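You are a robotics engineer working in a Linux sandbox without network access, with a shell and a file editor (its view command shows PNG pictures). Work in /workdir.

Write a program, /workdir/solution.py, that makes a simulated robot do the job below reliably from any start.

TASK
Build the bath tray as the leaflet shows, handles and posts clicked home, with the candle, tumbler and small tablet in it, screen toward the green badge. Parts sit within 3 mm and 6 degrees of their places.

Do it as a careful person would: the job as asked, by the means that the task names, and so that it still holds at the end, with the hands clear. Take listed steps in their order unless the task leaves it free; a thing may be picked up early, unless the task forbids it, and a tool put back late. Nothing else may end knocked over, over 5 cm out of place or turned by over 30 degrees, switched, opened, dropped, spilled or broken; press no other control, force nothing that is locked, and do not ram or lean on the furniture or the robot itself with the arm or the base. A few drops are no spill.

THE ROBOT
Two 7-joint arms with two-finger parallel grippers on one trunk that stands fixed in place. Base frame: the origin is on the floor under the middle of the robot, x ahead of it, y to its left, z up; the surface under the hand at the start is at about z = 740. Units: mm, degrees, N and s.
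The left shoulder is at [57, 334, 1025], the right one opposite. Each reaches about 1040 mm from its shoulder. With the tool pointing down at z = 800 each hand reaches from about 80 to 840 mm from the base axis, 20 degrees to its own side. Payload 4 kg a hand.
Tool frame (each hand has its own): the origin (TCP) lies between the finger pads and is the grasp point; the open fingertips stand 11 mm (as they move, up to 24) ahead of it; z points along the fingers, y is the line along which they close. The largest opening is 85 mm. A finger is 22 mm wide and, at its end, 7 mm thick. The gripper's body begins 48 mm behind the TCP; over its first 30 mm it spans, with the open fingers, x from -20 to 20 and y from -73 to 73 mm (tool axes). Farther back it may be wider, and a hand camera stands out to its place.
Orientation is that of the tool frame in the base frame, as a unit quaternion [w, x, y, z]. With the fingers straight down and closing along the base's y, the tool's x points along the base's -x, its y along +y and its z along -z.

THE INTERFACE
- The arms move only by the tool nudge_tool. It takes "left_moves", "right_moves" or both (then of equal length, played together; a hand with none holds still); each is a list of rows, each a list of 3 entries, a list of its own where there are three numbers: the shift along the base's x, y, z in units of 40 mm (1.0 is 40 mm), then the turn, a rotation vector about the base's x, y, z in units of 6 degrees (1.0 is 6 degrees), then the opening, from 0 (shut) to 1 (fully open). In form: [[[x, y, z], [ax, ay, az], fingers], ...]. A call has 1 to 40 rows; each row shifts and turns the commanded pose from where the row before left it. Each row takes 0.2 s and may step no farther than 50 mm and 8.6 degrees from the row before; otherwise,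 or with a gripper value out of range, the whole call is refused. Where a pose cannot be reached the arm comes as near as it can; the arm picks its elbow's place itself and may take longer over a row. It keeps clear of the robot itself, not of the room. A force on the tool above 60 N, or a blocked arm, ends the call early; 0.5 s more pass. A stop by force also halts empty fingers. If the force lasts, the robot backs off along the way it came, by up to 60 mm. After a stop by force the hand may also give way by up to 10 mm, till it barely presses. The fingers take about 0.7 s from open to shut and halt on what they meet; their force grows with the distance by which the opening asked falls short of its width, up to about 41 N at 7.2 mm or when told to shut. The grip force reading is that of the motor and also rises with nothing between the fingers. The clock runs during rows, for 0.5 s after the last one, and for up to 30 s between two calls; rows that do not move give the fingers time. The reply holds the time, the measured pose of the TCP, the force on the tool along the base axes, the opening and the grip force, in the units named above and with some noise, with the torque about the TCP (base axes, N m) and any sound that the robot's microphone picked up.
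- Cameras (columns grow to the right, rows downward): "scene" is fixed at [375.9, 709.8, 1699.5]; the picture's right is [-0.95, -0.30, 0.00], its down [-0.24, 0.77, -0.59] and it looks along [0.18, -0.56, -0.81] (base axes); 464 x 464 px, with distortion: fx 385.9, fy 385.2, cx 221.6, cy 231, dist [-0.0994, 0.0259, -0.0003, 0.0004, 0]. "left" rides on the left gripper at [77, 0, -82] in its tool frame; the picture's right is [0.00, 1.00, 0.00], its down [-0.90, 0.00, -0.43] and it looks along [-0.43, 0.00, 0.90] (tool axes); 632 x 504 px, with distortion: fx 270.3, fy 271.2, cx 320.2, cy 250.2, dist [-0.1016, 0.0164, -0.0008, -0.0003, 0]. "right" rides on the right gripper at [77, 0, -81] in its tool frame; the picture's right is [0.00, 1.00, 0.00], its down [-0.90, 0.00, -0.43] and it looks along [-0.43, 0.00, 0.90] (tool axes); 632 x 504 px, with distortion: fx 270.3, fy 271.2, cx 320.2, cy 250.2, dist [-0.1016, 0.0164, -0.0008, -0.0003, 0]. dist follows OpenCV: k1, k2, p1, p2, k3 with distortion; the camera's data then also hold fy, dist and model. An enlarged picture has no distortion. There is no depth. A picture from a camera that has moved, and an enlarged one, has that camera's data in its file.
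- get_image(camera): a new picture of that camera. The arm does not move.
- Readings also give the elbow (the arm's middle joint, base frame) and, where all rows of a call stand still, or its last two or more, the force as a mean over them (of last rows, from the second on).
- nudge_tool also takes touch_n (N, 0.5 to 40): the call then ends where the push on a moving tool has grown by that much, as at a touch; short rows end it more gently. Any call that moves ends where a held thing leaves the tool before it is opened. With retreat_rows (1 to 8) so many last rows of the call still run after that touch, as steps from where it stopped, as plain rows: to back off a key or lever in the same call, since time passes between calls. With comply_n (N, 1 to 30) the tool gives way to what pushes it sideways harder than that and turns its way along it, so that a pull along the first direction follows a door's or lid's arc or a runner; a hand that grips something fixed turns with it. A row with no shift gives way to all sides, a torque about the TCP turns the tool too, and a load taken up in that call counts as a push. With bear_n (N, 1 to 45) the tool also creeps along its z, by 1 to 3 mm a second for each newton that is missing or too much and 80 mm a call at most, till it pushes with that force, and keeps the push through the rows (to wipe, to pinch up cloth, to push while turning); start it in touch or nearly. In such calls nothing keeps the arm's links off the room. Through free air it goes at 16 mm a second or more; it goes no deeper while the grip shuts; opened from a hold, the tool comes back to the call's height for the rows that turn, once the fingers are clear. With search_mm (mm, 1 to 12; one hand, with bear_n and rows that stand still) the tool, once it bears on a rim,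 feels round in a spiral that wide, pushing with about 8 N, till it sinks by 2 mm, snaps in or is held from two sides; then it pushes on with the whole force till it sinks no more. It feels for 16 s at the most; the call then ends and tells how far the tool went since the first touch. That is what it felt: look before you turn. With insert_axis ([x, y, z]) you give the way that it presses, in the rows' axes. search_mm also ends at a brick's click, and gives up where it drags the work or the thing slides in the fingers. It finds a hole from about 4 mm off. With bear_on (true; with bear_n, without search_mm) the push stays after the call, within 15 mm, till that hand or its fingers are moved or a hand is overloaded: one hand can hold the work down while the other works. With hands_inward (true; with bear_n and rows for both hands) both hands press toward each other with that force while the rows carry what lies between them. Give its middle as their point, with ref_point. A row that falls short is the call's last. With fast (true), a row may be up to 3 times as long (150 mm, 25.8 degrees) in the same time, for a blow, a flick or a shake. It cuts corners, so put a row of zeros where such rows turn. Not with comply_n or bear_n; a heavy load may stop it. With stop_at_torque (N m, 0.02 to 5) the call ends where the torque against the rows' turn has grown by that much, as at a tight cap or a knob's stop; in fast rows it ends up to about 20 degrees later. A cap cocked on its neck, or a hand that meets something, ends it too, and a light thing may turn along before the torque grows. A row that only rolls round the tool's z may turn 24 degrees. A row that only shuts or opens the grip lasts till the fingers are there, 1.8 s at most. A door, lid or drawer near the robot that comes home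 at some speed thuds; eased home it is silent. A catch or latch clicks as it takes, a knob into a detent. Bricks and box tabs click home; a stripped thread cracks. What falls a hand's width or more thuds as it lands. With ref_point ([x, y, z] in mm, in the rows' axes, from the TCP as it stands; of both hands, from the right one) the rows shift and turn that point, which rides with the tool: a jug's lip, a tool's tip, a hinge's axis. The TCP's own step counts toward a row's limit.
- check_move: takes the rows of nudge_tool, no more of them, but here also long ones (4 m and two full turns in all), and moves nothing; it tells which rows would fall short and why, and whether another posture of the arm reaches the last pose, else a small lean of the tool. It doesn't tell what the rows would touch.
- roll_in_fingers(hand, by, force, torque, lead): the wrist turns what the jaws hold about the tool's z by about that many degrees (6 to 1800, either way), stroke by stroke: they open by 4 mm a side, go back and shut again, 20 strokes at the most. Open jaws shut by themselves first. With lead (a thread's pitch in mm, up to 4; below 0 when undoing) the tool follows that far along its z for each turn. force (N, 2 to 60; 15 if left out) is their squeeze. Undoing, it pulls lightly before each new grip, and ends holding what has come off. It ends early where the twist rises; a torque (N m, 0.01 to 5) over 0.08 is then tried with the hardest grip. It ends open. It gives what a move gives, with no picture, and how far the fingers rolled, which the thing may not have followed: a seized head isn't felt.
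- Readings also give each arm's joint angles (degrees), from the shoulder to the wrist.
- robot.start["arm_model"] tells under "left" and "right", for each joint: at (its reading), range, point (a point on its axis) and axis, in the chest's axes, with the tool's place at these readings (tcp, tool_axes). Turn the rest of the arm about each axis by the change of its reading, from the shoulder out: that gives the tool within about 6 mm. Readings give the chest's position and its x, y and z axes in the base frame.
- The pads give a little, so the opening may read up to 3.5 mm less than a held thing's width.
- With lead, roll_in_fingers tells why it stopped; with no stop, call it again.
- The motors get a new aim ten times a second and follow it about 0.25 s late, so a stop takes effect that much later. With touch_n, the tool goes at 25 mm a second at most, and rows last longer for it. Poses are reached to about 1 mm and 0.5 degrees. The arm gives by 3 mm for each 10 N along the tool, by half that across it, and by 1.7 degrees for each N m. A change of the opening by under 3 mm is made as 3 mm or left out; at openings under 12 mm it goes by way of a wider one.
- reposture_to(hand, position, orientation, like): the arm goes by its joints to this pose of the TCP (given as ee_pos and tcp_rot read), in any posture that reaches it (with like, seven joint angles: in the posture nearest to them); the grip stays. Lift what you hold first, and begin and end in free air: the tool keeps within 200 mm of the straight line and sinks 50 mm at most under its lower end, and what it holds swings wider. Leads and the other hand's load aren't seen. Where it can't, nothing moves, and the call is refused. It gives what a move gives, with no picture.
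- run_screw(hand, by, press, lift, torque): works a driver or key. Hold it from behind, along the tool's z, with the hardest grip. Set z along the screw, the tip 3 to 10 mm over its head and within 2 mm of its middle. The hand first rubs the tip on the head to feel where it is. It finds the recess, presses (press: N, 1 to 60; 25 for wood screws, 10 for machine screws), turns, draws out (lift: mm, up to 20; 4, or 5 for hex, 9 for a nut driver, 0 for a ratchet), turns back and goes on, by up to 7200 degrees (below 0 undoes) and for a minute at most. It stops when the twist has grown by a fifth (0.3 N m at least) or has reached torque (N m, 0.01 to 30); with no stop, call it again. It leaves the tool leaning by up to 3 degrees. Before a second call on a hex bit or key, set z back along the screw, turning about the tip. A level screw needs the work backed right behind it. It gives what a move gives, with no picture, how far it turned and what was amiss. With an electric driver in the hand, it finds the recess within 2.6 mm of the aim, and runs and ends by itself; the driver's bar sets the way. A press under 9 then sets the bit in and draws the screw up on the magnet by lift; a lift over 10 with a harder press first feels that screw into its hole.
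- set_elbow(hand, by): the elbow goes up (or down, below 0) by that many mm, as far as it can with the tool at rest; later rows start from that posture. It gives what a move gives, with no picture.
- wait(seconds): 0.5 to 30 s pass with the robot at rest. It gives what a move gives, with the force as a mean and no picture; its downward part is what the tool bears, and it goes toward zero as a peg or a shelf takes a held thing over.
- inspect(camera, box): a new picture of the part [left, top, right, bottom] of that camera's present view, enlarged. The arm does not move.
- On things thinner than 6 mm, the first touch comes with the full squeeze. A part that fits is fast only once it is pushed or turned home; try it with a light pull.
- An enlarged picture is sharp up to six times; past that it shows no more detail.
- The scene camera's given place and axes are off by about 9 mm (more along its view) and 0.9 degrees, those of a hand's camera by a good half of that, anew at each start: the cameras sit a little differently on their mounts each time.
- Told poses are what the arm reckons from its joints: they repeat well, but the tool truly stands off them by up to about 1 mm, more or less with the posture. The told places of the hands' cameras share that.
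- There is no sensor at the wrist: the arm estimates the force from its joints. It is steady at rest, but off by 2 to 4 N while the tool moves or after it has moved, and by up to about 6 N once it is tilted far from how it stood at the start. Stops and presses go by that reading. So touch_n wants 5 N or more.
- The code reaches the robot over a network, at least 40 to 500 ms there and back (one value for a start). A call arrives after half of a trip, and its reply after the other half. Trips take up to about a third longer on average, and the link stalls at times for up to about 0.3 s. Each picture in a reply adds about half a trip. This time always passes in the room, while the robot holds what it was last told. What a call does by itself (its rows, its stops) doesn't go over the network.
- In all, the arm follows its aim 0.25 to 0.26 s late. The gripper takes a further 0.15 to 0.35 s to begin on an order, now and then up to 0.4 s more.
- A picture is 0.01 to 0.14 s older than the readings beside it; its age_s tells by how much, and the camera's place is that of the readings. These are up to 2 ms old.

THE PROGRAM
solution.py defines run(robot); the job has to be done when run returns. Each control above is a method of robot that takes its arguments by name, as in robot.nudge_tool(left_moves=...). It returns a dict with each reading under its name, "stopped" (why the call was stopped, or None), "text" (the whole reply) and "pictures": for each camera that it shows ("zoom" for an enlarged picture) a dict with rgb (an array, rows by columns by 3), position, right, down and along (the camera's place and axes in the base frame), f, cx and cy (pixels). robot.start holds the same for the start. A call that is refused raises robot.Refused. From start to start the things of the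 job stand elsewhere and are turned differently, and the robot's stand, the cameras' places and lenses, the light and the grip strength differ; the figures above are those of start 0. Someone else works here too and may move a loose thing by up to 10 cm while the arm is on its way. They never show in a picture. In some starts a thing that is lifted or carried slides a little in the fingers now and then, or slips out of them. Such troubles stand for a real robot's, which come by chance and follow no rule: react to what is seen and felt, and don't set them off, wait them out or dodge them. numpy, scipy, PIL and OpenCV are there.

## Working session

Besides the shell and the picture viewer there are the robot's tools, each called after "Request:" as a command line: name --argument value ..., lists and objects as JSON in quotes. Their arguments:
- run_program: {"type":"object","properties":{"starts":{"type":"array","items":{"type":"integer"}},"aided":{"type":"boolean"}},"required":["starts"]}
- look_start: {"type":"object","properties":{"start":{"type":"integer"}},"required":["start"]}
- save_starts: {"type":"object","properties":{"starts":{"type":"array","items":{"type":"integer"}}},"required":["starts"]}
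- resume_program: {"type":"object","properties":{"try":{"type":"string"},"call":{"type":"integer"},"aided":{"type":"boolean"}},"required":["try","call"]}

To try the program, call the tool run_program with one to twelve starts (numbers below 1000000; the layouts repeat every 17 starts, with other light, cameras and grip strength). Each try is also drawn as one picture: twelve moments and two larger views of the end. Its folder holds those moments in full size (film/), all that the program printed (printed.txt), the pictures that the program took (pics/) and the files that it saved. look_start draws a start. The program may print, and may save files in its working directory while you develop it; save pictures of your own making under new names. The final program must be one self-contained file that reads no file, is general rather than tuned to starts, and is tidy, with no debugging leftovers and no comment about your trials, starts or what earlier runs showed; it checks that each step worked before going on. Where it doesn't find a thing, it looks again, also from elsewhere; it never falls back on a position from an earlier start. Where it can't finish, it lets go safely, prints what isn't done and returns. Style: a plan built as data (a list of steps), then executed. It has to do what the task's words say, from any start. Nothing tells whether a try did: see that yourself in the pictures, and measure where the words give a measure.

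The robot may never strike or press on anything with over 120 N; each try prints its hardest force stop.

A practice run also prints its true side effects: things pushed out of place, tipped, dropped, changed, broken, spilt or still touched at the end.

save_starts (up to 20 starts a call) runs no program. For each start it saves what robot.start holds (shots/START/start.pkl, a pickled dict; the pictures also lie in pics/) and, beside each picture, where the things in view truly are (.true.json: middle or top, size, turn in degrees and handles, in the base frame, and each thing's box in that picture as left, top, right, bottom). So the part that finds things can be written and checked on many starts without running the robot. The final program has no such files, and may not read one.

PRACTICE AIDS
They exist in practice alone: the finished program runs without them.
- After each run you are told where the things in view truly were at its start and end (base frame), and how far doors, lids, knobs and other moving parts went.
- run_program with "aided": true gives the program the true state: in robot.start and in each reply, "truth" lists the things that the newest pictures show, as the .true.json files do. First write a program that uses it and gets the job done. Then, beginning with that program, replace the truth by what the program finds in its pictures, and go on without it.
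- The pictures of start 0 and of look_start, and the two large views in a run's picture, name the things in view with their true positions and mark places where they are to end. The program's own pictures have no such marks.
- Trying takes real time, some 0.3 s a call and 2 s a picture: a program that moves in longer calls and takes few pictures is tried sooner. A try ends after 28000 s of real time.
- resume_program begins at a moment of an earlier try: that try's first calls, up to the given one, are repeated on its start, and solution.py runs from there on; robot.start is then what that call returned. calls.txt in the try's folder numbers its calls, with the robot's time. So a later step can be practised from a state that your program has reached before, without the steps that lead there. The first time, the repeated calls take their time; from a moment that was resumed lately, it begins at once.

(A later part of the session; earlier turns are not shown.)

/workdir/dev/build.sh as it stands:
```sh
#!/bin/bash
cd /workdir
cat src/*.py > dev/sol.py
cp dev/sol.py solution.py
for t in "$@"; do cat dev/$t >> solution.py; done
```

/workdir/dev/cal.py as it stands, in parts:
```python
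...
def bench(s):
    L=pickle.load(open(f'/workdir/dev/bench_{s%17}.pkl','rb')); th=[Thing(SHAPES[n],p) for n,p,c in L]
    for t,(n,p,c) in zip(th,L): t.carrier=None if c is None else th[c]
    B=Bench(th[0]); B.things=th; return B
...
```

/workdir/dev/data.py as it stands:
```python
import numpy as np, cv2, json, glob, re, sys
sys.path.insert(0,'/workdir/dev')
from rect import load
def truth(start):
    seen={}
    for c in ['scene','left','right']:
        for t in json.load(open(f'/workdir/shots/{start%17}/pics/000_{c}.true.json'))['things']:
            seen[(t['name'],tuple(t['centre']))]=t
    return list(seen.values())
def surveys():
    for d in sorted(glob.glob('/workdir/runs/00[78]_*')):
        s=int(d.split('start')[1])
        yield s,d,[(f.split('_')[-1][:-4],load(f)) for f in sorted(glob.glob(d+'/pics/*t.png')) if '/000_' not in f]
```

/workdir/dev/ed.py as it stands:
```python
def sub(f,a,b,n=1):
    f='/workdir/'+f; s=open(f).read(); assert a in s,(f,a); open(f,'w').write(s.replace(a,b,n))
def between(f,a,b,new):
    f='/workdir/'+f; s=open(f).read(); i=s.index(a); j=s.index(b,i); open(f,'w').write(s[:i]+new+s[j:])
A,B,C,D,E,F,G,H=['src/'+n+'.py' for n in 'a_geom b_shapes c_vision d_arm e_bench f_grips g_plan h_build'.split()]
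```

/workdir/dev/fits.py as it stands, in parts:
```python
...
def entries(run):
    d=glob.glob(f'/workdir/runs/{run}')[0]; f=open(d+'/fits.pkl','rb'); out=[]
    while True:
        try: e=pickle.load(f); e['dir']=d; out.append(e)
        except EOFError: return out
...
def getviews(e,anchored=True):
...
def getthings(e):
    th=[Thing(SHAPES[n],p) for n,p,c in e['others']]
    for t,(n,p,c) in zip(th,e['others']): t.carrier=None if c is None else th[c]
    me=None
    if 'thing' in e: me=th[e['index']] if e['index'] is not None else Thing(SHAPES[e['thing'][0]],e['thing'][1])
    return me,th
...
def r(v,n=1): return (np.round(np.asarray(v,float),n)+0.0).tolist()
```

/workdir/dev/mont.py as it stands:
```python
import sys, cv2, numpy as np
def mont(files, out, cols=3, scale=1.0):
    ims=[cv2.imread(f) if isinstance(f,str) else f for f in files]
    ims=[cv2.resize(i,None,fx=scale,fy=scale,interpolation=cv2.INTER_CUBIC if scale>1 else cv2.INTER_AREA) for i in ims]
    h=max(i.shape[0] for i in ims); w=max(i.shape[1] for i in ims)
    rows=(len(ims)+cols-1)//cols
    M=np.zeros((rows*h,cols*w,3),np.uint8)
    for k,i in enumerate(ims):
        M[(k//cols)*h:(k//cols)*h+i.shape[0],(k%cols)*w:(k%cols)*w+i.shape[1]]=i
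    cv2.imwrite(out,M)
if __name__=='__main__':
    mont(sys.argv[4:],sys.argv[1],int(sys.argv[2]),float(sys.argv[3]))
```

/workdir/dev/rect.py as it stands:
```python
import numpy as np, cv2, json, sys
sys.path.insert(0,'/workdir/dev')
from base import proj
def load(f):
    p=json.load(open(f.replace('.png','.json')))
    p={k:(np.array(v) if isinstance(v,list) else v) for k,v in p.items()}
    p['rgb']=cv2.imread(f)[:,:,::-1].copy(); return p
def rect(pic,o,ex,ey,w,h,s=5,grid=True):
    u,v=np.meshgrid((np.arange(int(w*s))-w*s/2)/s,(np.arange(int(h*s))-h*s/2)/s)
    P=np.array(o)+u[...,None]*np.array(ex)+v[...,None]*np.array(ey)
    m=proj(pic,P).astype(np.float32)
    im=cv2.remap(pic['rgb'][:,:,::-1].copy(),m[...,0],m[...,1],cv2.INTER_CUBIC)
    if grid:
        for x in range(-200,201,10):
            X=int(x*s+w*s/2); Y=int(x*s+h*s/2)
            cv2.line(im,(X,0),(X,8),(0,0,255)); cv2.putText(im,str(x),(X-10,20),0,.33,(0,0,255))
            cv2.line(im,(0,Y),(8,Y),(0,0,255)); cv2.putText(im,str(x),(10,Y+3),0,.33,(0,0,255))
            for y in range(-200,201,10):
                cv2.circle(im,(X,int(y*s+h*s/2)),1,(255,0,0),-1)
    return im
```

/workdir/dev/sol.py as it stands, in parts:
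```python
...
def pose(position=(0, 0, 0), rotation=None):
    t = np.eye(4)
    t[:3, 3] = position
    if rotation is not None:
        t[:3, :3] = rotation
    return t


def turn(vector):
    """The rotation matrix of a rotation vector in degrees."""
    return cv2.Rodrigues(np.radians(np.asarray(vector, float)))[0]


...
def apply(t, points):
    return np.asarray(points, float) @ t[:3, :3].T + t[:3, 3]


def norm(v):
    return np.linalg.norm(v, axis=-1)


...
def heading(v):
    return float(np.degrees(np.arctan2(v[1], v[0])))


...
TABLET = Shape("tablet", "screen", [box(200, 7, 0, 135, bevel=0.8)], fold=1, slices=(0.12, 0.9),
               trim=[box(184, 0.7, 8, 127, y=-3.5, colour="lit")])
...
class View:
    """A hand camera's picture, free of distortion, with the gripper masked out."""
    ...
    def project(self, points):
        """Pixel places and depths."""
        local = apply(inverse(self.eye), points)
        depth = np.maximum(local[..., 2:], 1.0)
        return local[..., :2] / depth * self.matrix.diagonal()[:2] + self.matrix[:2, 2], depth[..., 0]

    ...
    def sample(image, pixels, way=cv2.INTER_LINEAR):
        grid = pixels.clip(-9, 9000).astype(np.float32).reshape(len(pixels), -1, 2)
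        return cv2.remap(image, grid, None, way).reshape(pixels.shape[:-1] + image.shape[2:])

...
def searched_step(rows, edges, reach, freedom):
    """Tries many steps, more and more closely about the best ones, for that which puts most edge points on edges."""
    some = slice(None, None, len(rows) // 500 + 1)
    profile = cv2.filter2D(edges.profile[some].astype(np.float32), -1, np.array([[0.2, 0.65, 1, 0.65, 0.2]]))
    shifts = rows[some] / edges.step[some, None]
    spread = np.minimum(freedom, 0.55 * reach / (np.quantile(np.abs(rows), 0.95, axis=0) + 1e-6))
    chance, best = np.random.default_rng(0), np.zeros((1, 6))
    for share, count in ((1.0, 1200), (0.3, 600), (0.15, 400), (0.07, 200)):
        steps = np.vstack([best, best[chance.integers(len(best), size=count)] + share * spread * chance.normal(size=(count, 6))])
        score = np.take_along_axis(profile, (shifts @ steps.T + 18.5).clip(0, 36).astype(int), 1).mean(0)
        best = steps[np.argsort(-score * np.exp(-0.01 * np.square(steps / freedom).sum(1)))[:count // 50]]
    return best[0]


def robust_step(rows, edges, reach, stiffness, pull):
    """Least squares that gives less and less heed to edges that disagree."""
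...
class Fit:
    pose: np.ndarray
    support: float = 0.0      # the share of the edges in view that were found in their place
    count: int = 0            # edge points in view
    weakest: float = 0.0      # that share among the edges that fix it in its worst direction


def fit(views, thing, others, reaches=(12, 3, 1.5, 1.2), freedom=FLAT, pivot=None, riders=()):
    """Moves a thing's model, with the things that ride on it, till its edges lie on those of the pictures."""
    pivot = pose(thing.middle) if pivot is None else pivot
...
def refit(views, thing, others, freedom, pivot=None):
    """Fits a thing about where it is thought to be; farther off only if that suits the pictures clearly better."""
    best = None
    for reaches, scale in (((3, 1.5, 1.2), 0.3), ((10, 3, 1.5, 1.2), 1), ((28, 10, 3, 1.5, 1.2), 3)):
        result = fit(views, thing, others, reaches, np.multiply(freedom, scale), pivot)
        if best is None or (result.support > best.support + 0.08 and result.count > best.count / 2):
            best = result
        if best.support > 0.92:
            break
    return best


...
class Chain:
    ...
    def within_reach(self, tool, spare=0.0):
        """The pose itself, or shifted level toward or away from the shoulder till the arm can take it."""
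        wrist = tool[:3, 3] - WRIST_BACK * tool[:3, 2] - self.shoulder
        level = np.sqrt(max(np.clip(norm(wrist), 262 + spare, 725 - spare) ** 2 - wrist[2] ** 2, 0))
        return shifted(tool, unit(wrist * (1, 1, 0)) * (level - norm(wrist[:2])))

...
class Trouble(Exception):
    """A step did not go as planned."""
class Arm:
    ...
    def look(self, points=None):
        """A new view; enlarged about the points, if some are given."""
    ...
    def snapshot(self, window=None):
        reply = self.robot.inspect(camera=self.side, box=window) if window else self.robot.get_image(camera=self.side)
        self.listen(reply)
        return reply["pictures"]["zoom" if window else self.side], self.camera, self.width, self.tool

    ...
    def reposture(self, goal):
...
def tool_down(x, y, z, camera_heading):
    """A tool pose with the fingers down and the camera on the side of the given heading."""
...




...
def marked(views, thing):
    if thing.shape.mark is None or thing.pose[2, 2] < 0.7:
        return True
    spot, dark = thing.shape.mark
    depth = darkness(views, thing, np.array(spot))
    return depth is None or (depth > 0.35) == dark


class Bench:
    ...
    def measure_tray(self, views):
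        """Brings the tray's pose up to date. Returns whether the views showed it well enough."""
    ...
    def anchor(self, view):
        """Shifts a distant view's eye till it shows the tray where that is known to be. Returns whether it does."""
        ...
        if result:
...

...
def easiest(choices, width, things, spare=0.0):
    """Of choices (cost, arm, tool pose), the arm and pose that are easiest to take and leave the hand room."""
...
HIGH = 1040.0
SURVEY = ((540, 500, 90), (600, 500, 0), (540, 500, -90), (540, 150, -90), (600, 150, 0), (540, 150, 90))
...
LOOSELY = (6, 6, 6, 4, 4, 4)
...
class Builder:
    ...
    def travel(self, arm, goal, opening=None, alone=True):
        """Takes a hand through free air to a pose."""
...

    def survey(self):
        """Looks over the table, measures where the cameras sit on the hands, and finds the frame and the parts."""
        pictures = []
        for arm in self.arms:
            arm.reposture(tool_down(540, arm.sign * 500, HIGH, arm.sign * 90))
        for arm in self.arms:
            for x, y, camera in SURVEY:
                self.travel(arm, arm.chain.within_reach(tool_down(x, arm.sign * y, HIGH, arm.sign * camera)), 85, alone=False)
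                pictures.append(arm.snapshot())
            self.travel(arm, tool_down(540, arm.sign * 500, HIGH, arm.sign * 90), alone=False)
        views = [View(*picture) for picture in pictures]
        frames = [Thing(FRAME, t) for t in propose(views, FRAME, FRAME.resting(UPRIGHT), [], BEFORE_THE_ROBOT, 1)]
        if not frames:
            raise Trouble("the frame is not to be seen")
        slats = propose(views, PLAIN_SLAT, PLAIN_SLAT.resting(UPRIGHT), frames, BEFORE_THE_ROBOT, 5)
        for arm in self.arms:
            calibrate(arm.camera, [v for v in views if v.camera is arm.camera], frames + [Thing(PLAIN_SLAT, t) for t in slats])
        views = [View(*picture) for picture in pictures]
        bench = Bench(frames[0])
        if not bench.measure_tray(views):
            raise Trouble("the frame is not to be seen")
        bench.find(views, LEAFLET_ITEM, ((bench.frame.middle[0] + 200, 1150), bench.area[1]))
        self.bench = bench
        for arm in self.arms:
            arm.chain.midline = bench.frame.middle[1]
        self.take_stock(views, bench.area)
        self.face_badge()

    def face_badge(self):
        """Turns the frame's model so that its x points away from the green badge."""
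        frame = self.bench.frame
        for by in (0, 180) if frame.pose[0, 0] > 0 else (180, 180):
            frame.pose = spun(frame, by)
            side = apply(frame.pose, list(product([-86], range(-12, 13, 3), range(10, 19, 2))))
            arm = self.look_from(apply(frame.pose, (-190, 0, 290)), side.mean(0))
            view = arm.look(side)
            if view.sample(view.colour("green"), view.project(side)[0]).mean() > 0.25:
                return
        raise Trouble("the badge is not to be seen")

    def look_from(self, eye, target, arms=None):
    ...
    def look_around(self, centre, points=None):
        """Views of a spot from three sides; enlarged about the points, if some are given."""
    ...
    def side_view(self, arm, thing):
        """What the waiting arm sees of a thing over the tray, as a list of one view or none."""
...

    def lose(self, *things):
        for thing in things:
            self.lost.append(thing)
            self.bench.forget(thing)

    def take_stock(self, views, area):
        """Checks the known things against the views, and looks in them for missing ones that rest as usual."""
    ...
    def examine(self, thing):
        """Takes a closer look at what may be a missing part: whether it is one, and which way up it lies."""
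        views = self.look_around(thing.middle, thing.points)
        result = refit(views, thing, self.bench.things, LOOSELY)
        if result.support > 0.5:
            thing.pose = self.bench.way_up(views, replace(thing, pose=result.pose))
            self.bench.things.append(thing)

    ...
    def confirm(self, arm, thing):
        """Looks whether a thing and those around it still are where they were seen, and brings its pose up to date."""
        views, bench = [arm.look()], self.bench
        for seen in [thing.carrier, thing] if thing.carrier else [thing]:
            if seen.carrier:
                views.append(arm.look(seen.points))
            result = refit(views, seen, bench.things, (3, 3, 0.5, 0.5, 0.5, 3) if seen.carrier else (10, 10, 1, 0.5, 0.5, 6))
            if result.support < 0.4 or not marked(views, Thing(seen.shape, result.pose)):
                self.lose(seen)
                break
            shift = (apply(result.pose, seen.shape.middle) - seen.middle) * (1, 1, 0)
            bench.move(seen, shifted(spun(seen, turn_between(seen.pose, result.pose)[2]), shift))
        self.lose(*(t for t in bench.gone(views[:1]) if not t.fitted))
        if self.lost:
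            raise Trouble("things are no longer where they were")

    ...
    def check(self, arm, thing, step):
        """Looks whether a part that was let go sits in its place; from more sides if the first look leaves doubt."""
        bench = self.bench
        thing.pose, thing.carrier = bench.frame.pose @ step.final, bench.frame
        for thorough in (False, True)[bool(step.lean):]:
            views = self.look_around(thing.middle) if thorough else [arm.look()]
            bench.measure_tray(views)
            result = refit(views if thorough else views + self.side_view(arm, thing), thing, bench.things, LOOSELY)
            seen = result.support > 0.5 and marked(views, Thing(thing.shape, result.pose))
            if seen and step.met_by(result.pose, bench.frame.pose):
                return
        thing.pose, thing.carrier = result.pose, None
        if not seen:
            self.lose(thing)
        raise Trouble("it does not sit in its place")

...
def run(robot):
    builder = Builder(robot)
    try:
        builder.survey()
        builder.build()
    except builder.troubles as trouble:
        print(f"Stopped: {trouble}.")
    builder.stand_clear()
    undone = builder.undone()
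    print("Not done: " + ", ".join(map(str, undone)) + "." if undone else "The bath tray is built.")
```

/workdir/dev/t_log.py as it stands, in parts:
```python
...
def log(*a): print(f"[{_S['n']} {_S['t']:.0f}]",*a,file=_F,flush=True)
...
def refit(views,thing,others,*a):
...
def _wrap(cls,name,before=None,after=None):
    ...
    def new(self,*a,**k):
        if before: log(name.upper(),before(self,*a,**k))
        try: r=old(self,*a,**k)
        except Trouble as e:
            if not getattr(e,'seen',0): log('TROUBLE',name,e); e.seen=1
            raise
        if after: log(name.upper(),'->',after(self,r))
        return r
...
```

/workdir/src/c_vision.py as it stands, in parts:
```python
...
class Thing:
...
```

```bash
cd /workdir/dev; python3 - <<'E'
import json,glob
for f in sorted(glob.glob('/workdir/shots/*/pics/*scene.true.json'))[:3]:
    d=json.load(open(f)); ts=d['things'] if isinstance(d,dict) else d
    print([t for t in ts if 'tablet' in t['name']])
E
cat m51.py; sed -n 1,40p t_measure.py | cut -c1-220
```

```text
[{'name': 'small tablet', 'centre': [728.0, -178.0, 814.0], 'size': [200.0, 7.0, 135.0], 'yaw': -76.0, 'tilt': 16, 'foot_top_z': [748.0, 880.0], 'box': [195, 119, 210, 147]}]
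[{'name': 'small tablet', 'centre': [685.0, -227.0, 814.0], 'size': [200.0, 7.0, 135.0], 'yaw': -106.0, 'tilt': 16, 'foot_top_z': [748.0, 880.0], 'box': [165, 161, 189, 201]}]
[{'name': 'small tablet', 'centre': [725.0, -225.0, 814.0], 'size': [200.0, 7.0, 135.0], 'yaw': -98.0, 'tilt': 16, 'foot_top_z': [748.0, 880.0], 'box': [257, 169, 312, 254]}]
from vz import *
s,d,pics=[x for x in surveys() if x[0]==51][0]
C=cams(d); V=[View(p,C[h],85) for h,p in pics]; T=truth(s)
SH={'bath tray frame':(FRAME,90),'peg slat':(PEG_SLAT,90),'plain slat':(PLAIN_SLAT,90),'socket slat':(SOCKET_SLAT,90),'back bar':(BAR,0),'grooved ledge':(LEDGE,0),'votive dish':(DISH,0),'tumbler holder':(HOLDER,0),'votive candle':(CANDLE,0),'tumbler':(TUMBLER,0)}
th=[Thing(SH[t['name']][0],planar(*t['centre'][:2],740,t['yaw']+SH[t['name']][1])) for t in T if t['name'] in SH]
for h in C: calibrate(C[h],[v for v in V if v.camera is C[h]],[t for t in th if t.shape in (FRAME,PLAIN_SLAT,PEG_SLAT)])
V=[View(p,C[h],85) for h,p in pics]
M={}
for k,f,h in [('frame','009_start51/pics/006','left'),('tumbler','009_start51/pics/009','left'),('posts','009_start51/pics/011','left'),('dish','009_start51/pics/014','left'),('holder','009_start51/pics/016','left'),('candle','010_start51/pics/006','left'),('socket','010_start51/pics/009','left'),('peg','010_start51/pics/011','left'),('hs','010_start51/pics/015','right'),('h85','010_start51/pics/018','right'),('h44','010_start51/pics/020','right'),('h14','010_start51/pics/024','right'),('ledge','010_start51/pics/029','right'),('tside','010_start51/pics/031','right'),('tfront','010_start51/pics/034','right'),('posts2','010_start51/pics/036','right')]:
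    M[k]=View(load(f'/workdir/runs/{f}_zoom.png'),C[h],85)
def run(robot):
    L,R=arms=[Arm(robot,s) for s in ('left','right')]
    F=open('o.txt','w')
    for a in arms: a.reposture(tool_down(480,a.sign*500,1040,0))
    def go(a,T):
        for laps in (0,1,-1):
            path=glide(a.aim,T,laps)
            if a.chain.follow(a.joints,path) is not None: return a.play(path,rest=1) is None
        print('no path',T[:3,3],file=F); return False
    def zoom(a,P,half,tag):
        loc=apply(inverse(a.tool@a.camera.mount),P)
        u=cv2.projectPoints(loc[None],np.zeros(3),np.zeros(3),a.camera.matrix,a.camera.distortion)[0].ravel()
        w=max(53,half*270/loc[2]); h=w*504/632
        robot.inspect(camera=a.side,box=[int(v) for v in (max(0,u[0]-w),max(0,u[1]-h),min(632,u[0]+w),min(504,u[1]+h))]); print(tag,a.side,file=F,flush=True)
    def look(a,P,half,head,pitch,tag,dist=300,off=35):
        Rm=tool_down(0,0,0,head)[:3,:3]@turn(-Y*pitch)
        ray=Rm@np.array([-np.sin(np.radians(off)),0,np.cos(np.radians(off))])
        T=pose(np.array(P)-ray*dist-Rm@[77,0,-82],Rm)
        if T[2,3]<925: T[:3,3]-=ray*(925-T[2,3])/-ray[2]
        if go(a,T): zoom(a,np.array(P),half,tag)
    look(L,(694,487,763),40,-100,0,'candle',off=50)
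    look(L,(569,496,755),60,-60,0,'socket',off=50)
    look(L,(482,459,755),50,20,0,'peg',off=50)
    look(L,(700,50,790),80,150,0,'posts',off=15)
    go(L,tool_down(520,150,880,0))
    go(R,pose((560,-150,1020),tool_down(0,0,0,-90)[:3,:3]@turn(-Y*55)))
    zoom(R,np.array([560,150,980]),190,'hand side')
    go(L,tool_down(560,150,880,90))
    zoom(R,np.array([560,150,940]),130,'hand front 85')
    for w in (44,14):
        L.play([],opening=w,rest=4); zoom(R,np.array([560,150,940]),130,f'hand front {L.width}')
        robot.get_image(camera='left')
    print(L.tool.round(2).tolist(),file=F)
    go(L,tool_down(480,500,1040,0))
    look(R,(602,-470,755),50,-90,0,'ledge',off=50)
    look(R,(728,-178,790),110,-90,0,'tablet side',off=48,dist=330)
    look(R,(740,-178,790),120,-70,-15,'tablet back',off=45)
    look(R,(728,-178,790),120,-130,10,'tablet front',off=25)
    look(R,(700,50,790),80,-140,10,'posts',off=40)
    go(R,tool_down(480,-500,1040,0))
```

```bash
cd /workdir/dev; cat > t37.py <<'E'
from fits import *
rows=[]
for run in ('015_start102','015_start104','018_start224','019_start232'):
    e=[e for e in entries(run) if e['who']=='check' and e['thing'][0]=='tablet'][-1]
    vs=getviews(e); me,th=getthings(e)
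    row=[]
    for v in vs[1:]:
        f=fit([v],me,th,(3,1.5,1.2),(5,.01,.01,.01,.01,.01),me.pose)
        xs,zs=np.arange(-110,110,.3),np.arange(145,-10,-.3)
        P=np.stack(np.meshgrid(xs,[-3.5],zs,indexing='ij'),-1)[:,0].transpose(1,0,2)
        im=v.sample(v.rgb,v.project(apply(f.pose,P))[0])[:,:,::-1].astype(np.uint8).copy()
        for x in(-100,-92,92,100): im[::6,int((x+110)/.3)]=(0,255,0)
        for z in(0,8,127,135): im[int((145-z)/.3),::6]=(0,255,0)
        row.append(im)
    rows.append(np.hstack(row))
cv2.imwrite('m.png',np.vstack(rows[::3]))
E
python3 t37.py
```

```text
(no output)
```

View /workdir/dev/m.png

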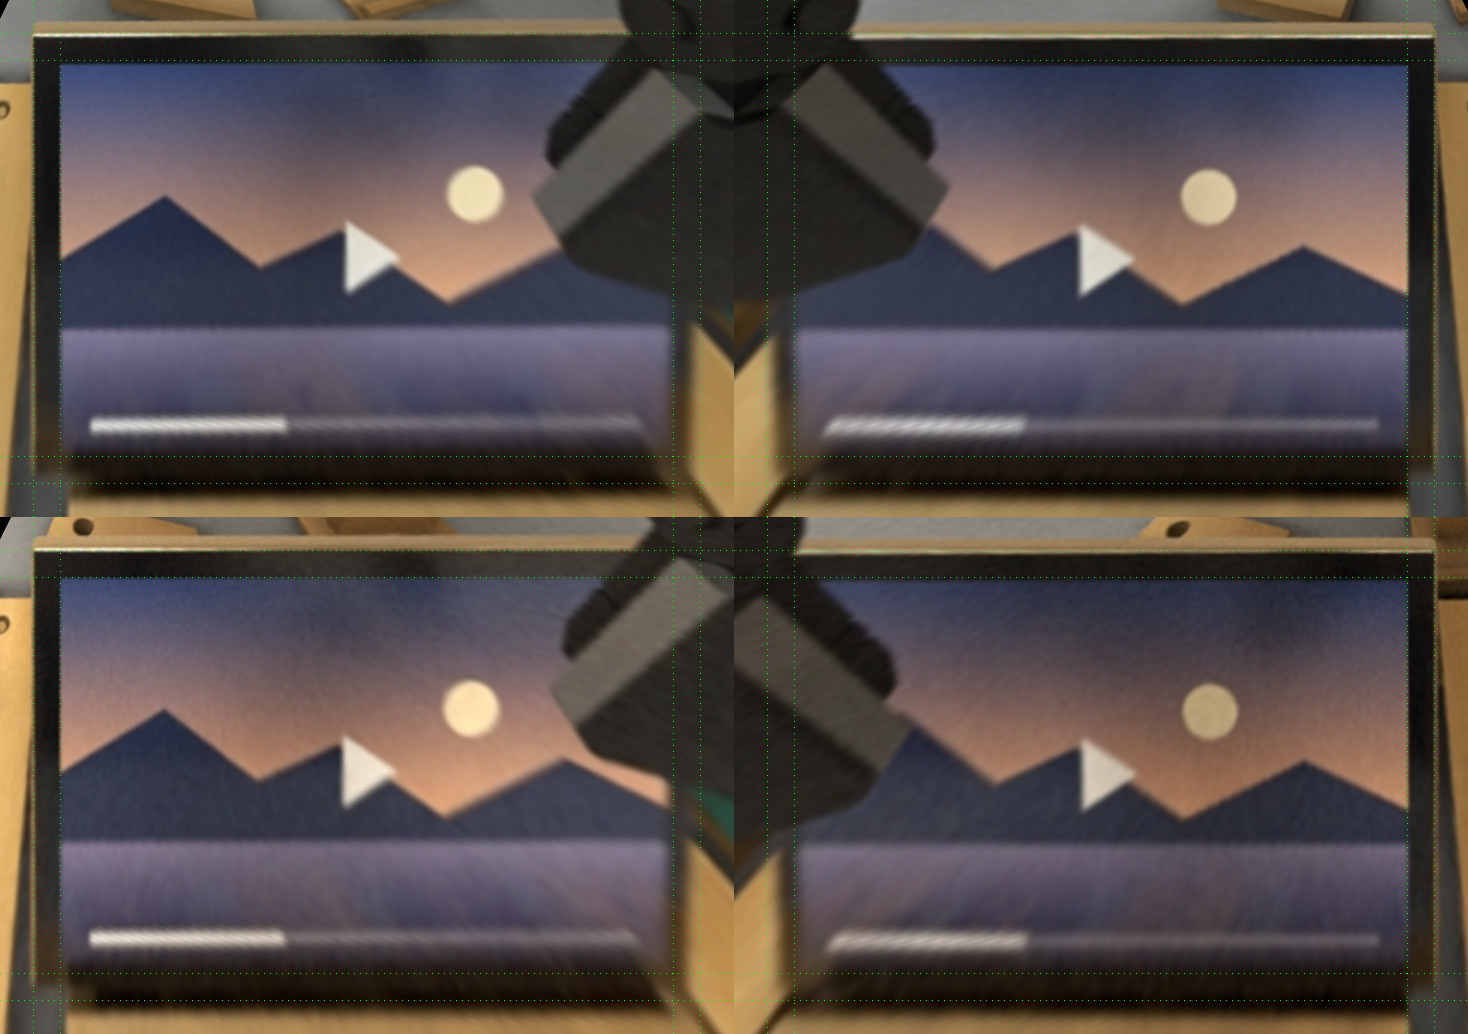

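```bash
cd /workdir/dev; cat > t36.py <<'E'
from fits import *
from data import truth
for d in sorted(glob.glob('/workdir/runs/01[89]_*')):
    run=os.path.basename(d); s=int(run.split('start')[1])
    es=[e for e in entries(run) if e['who']=='confirm' and e['thing'][0]=='tablet']
    if not es: continue
    e=es[0]; me,th=getthings(e); tr=[t for t in truth(s) if t['name']=='small tablet']
    if not tr: continue
    c=np.array(tr[0]['centre']); ax=e['views'][0]['tool'][:3,0]
    print(s,s%17,'survey',r((me.middle-c)@ax),'confirm',r((apply(e['result'],TABLET.middle)-c)@ax),'cam',r(ax[1],0))
e=[e for e in entries('019_start231') if e['n']==558][0]; vs=getviews(e); me,th=getthings(e)
for reaches,scale in (((3,1.5,1.2),.3),((10,3,1.5,1.2),1),((28,10,3,1.5,1.2),3)):
    f=fit(vs,me,th,reaches,np.multiply(e['args'][0],scale),e['args'][1]); print(r([f.support,f.weakest,f.count],2),r(apply(f.pose,TABLET.middle)-me.middle))
E
python3 t36.py
```

```text
221 0 survey 0.7 confirm -0.8 cam 1.0
223 2 survey -1.3 confirm -1.6 cam 1.0
224 3 survey 0.7 confirm -0.7 cam 1.0
226 5 survey 1.7 confirm 0.7 cam -1.0
227 6 survey -0.5 confirm -0.5 cam 1.0
229 8 survey -0.9 confirm -1.1 cam 1.0
230 9 survey 1.3 confirm 0.0 cam 1.0
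231 10 survey -0.2 confirm 0.9 cam 1.0
232 11 survey 0.8 confirm -0.7 cam 1.0
[0.85, 0.6, 60.0] [0.2, -0.2, -0.5]
[0.9, 0.07, 60.0] [1.1, -2.2, -5.3]
[0.95, 0.08, 75.0] [1.8, -9.5, -39.8]
```

```bash
cd /workdir/dev; python3 - <<'E'
from ed import *
sub(C,'''    weakest: float = 0.0      # that share among the edges that fix it in its worst direction
''','''    weakest: float = 0.0      # that share among the edges that fix it in its worst direction

    def beats(self, share):
        return min(self.support, self.weakest + 0.15) > share
''')
sub(C,'''        if best is None or (result.support > best.support + 0.08 and result.count > best.count / 2):
            best = result
        if best.support > 0.92:
            break
''','''        gain = 1 if best is None else result.support + result.weakest / 2 - best.support - best.weakest / 2
        if best is None or (gain > 0.12 and result.count > best.count / 2):
            best = result
        if best.beats(0.92):
            break
''')
between(C,'    best = None\n    for reaches, scale','    return best\n\n\ndef standout','''    best = fit(views, thing, others, (3, 1.5, 1.2), np.multiply(freedom, 0.3), pivot)
    for reaches, scale in (((10, 3, 1.5, 1.2), 1), ((28, 10, 3, 1.5, 1.2), 3)):
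        if best.beats(0.92):
            break
        result = fit(views, thing, others, reaches, np.multiply(freedom, scale), pivot)
        gain = result.support - best.support
        if gain > 0 and gain + (result.weakest - best.weakest) / 2 > 0.12 and result.count > best.count / 2:
            best = result
''')
E
./build.sh t_log.py; cat > t38.py <<'E'
from fits import *
out=[]
for d in sorted(glob.glob('/workdir/runs/'+sys.argv[1])):
    run=os.path.basename(d)
    for e in entries(run):
        if e['who']=='stock': continue
        vs=getviews(e); me,th=getthings(e); f=refit(vs,me,th,*e['args'])
        m=apply(f.pose,me.shape.middle)
        out.append((run[-3:],e['n'],e['who'],me.shape.name,len(vs),f.support,f.weakest,f.count,norm(m-me.middle),norm(m-apply(e['result'],me.shape.middle))))
pickle.dump(out,open(sys.argv[2],'wb'))
E
(timeout 560 python3 t38.py '018_*' s1.pkl & timeout 560 python3 t38.py '019_*' s2.pkl; wait); ls -la s1.pkl s2.pkl
```

```text
-rw-r--r-- 1 agent agent 60920 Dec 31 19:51 s1.pkl
-rw-r--r-- 1 agent agent 61990 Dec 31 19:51 s2.pkl
```

```bash
cd /workdir/dev; python3 - <<'E'
import pickle,numpy as np
o=pickle.load(open('s1.pkl','rb'))+pickle.load(open('s2.pkl','rb'))
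def s(x): return f"{x[0]}/{x[1]} {x[3].split()[-1]} v{x[4]} s{x[5]:.2f} w{x[6]:.2f} n{x[7]} d{x[8]:.1f} c{x[9]:.1f}"
for who in('confirm','measure_load','check','examine'):
    l=sorted([x for x in o if x[2]==who],key=lambda x:min(x[5],x[6]+.15)); print(who,len(l)); print('  '+'; '.join(s(x) for x in l[:12 if who!='examine' else 8]))
print('changed',[s(x) for x in o if x[9]>0.5])
print('big',[x[2][:2]+s(x) for x in o if x[8]>4])
E
```

```text
confirm 238
  226/56 slat v1 s0.14 w0.03 n186 d2.1 c0.0; 225/680 candle v1 s0.15 w0.15 n96 d0.7 c0.0; 231/365 ledge v1 s0.44 w0.05 n216 d28.8 c0.0; 228/174 slat v1 s0.43 w0.19 n176 d15.3 c0.0; 231/568 tablet v1 s0.45 w0.28 n279 d15.2 c0.0; 222/446 bar v1 s0.54 w0.29 n185 d0.2 c0.0; 225/338 block v1 s0.56 w0.47 n103 d0.7 c0.0; 221/345 block v1 s0.62 w0.55 n117 d1.0 c0.0; 223/347 block v1 s0.63 w0.52 n107 d0.8 c0.0; 221/312 block v1 s0.65 w0.48 n110 d0.2 c0.0; 232/198 handle v1 s0.65 w0.56 n175 d1.1 c0.0; 230/300 block v1 s0.65 w0.51 n108 d0.7 c0.0
measure_load 675
  231/375 ledge v2 s0.48 w0.22 n391 d0.7 c1.1; 227/611 tablet v2 s0.91 w0.25 n232 d1.2 c0.0; 227/619 tablet v2 s0.95 w0.27 n170 d0.7 c0.1; 231/372 ledge v2 s0.51 w0.27 n419 d0.4 c0.0; 227/559 tablet v2 s0.95 w0.31 n168 d0.9 c0.0; 231/383 ledge v2 s0.48 w0.34 n402 d0.9 c0.1; 230/473 candle v2 s0.49 w0.42 n88 d0.3 c0.0; 229/559 tablet v2 s0.89 w0.34 n318 d0.7 c0.1; 229/562 tablet v2 s0.93 w0.35 n310 d0.8 c0.0; 231/473 candle v2 s0.63 w0.39 n91 d1.7 c0.0; 231/341 post v2 s0.70 w0.40 n80 d0.5 c0.0; 229/475 candle v2 s0.55 w0.47 n96 d1.2 c0.0
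check 205
  231/388 ledge v2 s0.55 w0.30 n537 d1.4 c0.0; 223/561 tablet v3 s0.69 w0.62 n765 d1.3 c0.0; 227/570 tablet v3 s0.71 w0.65 n760 d0.9 c2.3; 229/581 tablet v3 s0.83 w0.57 n776 d0.8 c0.0; 226/571 tablet v3 s0.72 w0.62 n758 d0.5 c0.0; 230/240 handle v2 s0.73 w0.67 n313 d1.2 c0.0; 231/233 handle v2 s0.73 w0.70 n315 d1.4 c0.0; 224/232 handle v2 s0.73 w0.70 n296 d1.1 c0.0; 223/252 handle v2 s0.74 w0.71 n339 d1.5 c0.0; 227/537 tablet v3 s0.75 w0.70 n736 d4.9 c0.0; 231/351 post v2 s0.77 w0.60 n147 d1.9 c0.0; 221/556 tablet v3 s0.75 w0.68 n723 d0.8 c0.0
examine 10
  225/792 candle v3 s0.31 w0.25 n247 d2.2 c0.0; 225/552 candle v3 s0.32 w0.29 n212 d2.8 c0.0; 225/969 candle v3 s0.35 w0.30 n215 d2.2 c0.0; 225/676 candle v3 s0.54 w0.51 n129 d21.7 c0.0; 222/463 bar v3 s0.60 w0.44 n541 d5.1 c0.0; 222/444 bar v3 s0.63 w0.49 n541 d5.6 c2.3; 221/190 slat v3 s0.82 w0.78 n640 d0.7 c0.0; 222/126 slat v3 s0.91 w0.89 n574 d1.6 c0.0
changed ['221/486 candle v2 s0.63 w0.47 n81 d2.6 c2.6', '221/543 tablet v2 s0.99 w0.74 n268 d0.5 c1.1', '222/291 handle v2 s0.88 w0.70 n163 d1.2 c0.9', '222/444 bar v3 s0.63 w0.49 n541 d5.6 c2.3', '223/138 slat v3 s0.97 w0.90 n574 d1.0 c0.6', '223/227 handle v2 s0.62 w0.54 n232 d1.2 c3.2', '223/242 handle v2 s0.81 w0.75 n230 d0.3 c2.2', '223/491 candle v2 s0.69 w0.63 n90 d1.0 c1.3', '224/518 tablet v2 s0.94 w0.56 n230 d0.4 c0.7', '224/524 tablet v2 s0.95 w0.80 n193 d4.6 c4.5', '226/369 post v2 s0.82 w0.48 n77 d0.7 c1.6', '226/550 tablet v2 s0.93 w0.53 n223 d2.2 c1.2', '226/558 tablet v2 s0.92 w0.81 n162 d8.7 c7.6', '227/251 handle v1 s0.58 w0.55 n106 d1.0 c1.7', '227/542 tablet v1 s0.89 w0.85 n324 d2.3 c0.8', '227/570 tablet v3 s0.71 w0.65 n760 d0.9 c2.3', '227/601 tablet v3 s0.80 w0.61 n755 d2.4 c1.1', '229/278 handle v2 s0.82 w0.79 n143 d1.4 c1.0', '229/281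 handle v2 s0.86 w0.83 n140 d1.1 c0.6', '229/486 candle v2 s0.78 w0.70 n48 d1.0 c1.1', '230/257 handle v1 s0.86 w0.79 n114 d0.9 c1.1', '230/466 candle v1 s0.82 w0.79 n108 d1.4 c1.3', '231/205 handle v1 s0.80 w0.79 n120 d0.6 c0.7', '231/375 ledge v2 s0.48 w0.22 n391 d0.7 c1.1', '231/544 tablet v2 s0.96 w0.75 n243 d2.2 c2.2', '231/558 tablet v1 s0.85 w0.60 n60 d0.5 c40.4', '232/314 post v2 s0.83 w0.76 n54 d1.4 c1.6', '232/351 post v2 s0.87 w0.79 n53 d0.3 c0.6']
big ['me221/238 handle v2 s0.83 w0.73 n221 d4.4 c0.0', 'ex222/444 bar v3 s0.63 w0.49 n541 d5.6 c2.3', 'ex222/463 bar v3 s0.60 w0.44 n541 d5.1 c0.0', 'me223/239 handle v2 s0.81 w0.74 n230 d4.9 c0.0', 'me224/524 tablet v2 s0.95 w0.80 n193 d4.6 c4.5', 'me225/41 slat v2 s0.93 w0.90 n374 d5.6 c0.0', 'me225/64 slat v2 s0.93 w0.89 n382 d4.4 c0.0', 'ex225/676 candle v3 s0.54 w0.51 n129 d21.7 c0.0', 'me226/558 tablet v2 s0.92 w0.81 n162 d8.7 c7.6', 'me227/40 slat v2 s0.92 w0.89 n372 d4.1 c0.0', 'ch227/537 tablet v3 s0.75 w0.70 n736 d4.9 c0.0', 'co228/174 slat v1 s0.43 w0.19 n176 d15.3 c0.0', 'me231/251 handle v1 s0.74 w0.67 n70 d5.0 c0.0', 'me231/256 handle v2 s0.74 w0.61 n145 d5.0 c0.0', 'co231/365 ledge v1 s0.44 w0.05 n216 d28.8 c0.0', 'co231/568 tablet v1 s0.45 w0.28 n279 d15.2 c0.0', 'me239/112 slat v2 s0.97 w0.91 n295 d5.8 c0.0']
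```

```bash
cd /workdir/dev; python3 - <<'E'
from ed import *
sub(C,'''        if best.beats(0.92):
            break
''','''        if best.support > 0.92:
            break
''')
sub(C,'''        gain = result.support - best.support
        if gain > 0 and gain + (result.weakest - best.weakest) / 2 > 0.12 and result.count > best.count / 2:
''','''        if result.support > best.support + 0.08 and result.weakest > best.weakest - 0.1 and result.count > best.count / 2:
''')
sub(H,'''        if result.support > 0.5:
            thing.pose = self.bench.way_up''','''        if result.beats(0.58):
            thing.pose = self.bench.way_up''')
sub(H,'if result.support < 0.4 or not marked','if not result.beats(0.48) or not marked')
between(H,'        for thorough in (False, True)[bool(step.lean):]:','            if seen and step.met_by','''        for thorough in (False, True):
            views = self.look_around(thing.middle) if thorough else [arm.look()]
            bench.measure_tray(views)
            more = self.front_view(thing) if step.lean else [] if thorough else self.side_view(arm, thing)
            result = refit(views[:1] + more if more else views, thing, bench.things, LOOSELY)
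            seen = result.beats(0.56) and marked(views, Thing(thing.shape, result.pose))
''')
sub(H,'''    def lose(self, *things):''','''    def front_view(self, thing):
        """The same from before the face of a thing that leans on the tray."""
        sight = turn(Z * heading(thing.pose[:3, 0])) @ turn(-X * 135)
        eye = pose(thing.middle - 250 * sight[:, 2], sight)
        arm, tool = easiest([(0, arm, eye @ pose(rotation=turn(Z * roll) @ turn(Y * 12)) @ pose(-arm.camera.mount[:3, 3]))
                             for arm in self.arms for roll in range(0, 360, 15)], 85, self.bench.things, 25)
        self.travel(arm, tool, 85)
        view = arm.look()
        return [view] if self.bench.anchor(view) else []

    def lose(self, *things):''')
E
grep -n "def fit" -A3 ../src/c_vision.py | head
```

```text
19:    def fitted(self):
20-        return self.carrier is not None and self.carrier.shape is FRAME
21-
22-
--
255:def fit(views, thing, others, reaches=(12, 3, 1.5, 1.2), freedom=FLAT, pivot=None, riders=()):
256-    """Moves a thing's model, with the things that ride on it, till its edges lie on those of the pictures."""
257-    pivot = pose(thing.middle) if pivot is None else pivot
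258-    total, stiffness = np.zeros(6), 1 / np.square(freedom)
```

```bash
cd /workdir/dev; python3 - <<'E'
from ed import *
between(H,'    def survey(self):','        views = [View(*picture) for picture in pictures]\n        frames','''    def survey(self):
        """Looks over the table with both hands; again and from other places if that shows too little."""
        starts = {arm: tool_down(540, arm.sign * 500, HIGH, arm.sign * 90) for arm in self.arms}
        for arm in self.arms:
            arm.reposture(starts[arm])
        for shift in (0, -60, 60):
            pictures = []
            for arm in self.arms:
                for x, y, camera in SURVEY:
                    tool = tool_down(x + shift, arm.sign * y, HIGH, arm.sign * camera)
                    self.travel(arm, arm.chain.within_reach(tool), 85, alone=self.bench is not None)
                    pictures.append(arm.snapshot())
                self.travel(arm, starts[arm], alone=False)
            if self.take_in(pictures) and self.face_badge():
                return
        raise Trouble("the frame with its badge is not to be seen")

    def take_in(self, pictures):
        """Measures where the cameras sit on the hands and finds the parts. Returns whether the frame is among them."""
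        for arm in self.arms:
            arm.camera.mount = arm.camera.told
''')
sub(H,'''        if not frames:
            raise Trouble("the frame is not to be seen")''','''        if not frames:
            return False''')
sub(H,'''        if not bench.measure_tray(views):
            raise Trouble("the frame is not to be seen")''','''        if not bench.measure_tray(views):
            return False''')
sub(H,'''        self.take_stock(views, bench.area)
        self.face_badge()
''','''        self.take_stock(views, bench.area)
        return True
''')
sub(H,'''so that its x points away from the green badge."""''','''so that its x points away from the green badge. Returns whether that is found."""''')
sub(H,'''                return
        raise Trouble("the badge is not to be seen")''','''                return True
        return False''')
sub(H,'''    except builder.troubles as trouble:
        print(f"Stopped: {trouble}.")''','''    except Exception as trouble:      # whatever it is, the hands have to let go safely
        print(f"Stopped: {trouble}.")''')
sub('dev/t_log.py','''        except Trouble as e:
            if not getattr(e,'seen',0): log('TROUBLE',name,e); e.seen=1
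''','''        except Exception as e:
            if not getattr(e,'seen',0): log('TROUBLE',name,e if isinstance(e,Trouble) else traceback.format_exc()); e.seen=1
''')
E
./build.sh t_log.py; cat replay.py t31.py | head -70; python3 -m pyflakes sol.py 2>&1 | head -3
```

```text
from fits import *
class Done(Exception): pass
class Replay:
    class Refused(Exception): pass
    def __init__(s,run):
        d=glob.glob(f'/workdir/runs/{run}')[0]; s.f=open(d+'/rec.pkl','rb'); s.d=d
        s.files=sorted((f for f in glob.glob(d+'/pics/*.png') if not os.path.basename(f).startswith('000')),key=lambda f:int(os.path.basename(f).split('_')[0]))
        s.start=pickle.load(s.f)[2]
        for k,p in s.start['pictures'].items(): p['rgb']=cv2.imread(f'{d}/pics/000_{k}.png')[:,:,::-1]
    def __getattr__(s,name):
        def call(**kw):
            try: n,k,rep=pickle.load(s.f)
            except EOFError: raise Done()
            if n!=name: raise Done(f'{n} != {name}')
            for p in rep['pictures'].values(): p['rgb']=cv2.imread(s.files.pop(0))[:,:,::-1]
            return rep
        return call
def survey(run):
    U=Builder(Replay(run)); U.face_badge=lambda:None; U.survey(); return U
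def survey_views(run):
    got=[]
    def fnd(B,vs,*a): got.extend([B,vs]); raise Done
    old=Bench.find; Bench.find=fnd
    try: survey(run)
    except Done: pass
    Bench.find=old; return got
from replay import *
import time,json
for run in sys.argv[1:]:
    t0=time.time(); U=survey(run); B=U.bench; s=int(run.split('start')[1])%17
    T={(t['name'],tuple(t['centre'])) for g in glob.glob(f'/workdir/shots/{s}/pics/*.true.json') for t in json.load(open(g))['things'] if 'centre' in t}
    err=[(n.split()[-1],round(min([norm((t.middle-c)[:2]) for t in B.things if t.shape.name.split()[-1]==n.split()[-1]] or [99]),1)) for n,c in T]
    print(run,s,f'{time.time()-t0:.0f}s','missing',[i.shape.name for i in KIT+[LEAFLET_ITEM] if B.missing(i)],[e for e in err if e[1]>3 and e[0] not in('stand','leaflet')],[r(t.middle,0) for t in B.loose(HANDLE)],flush=True)
python3.13: No module named pyflakes
```

```bash
cd /workdir/dev; sed -i 's/U.face_badge=lambda:None/U.face_badge=lambda:True/' replay.py; timeout 300 python3 t31.py 019_start231
```

```text
019_start231 10 40s missing [] [] [[374.0, 209.0, 751.0], [330.0, -266.0, 751.0]]
```

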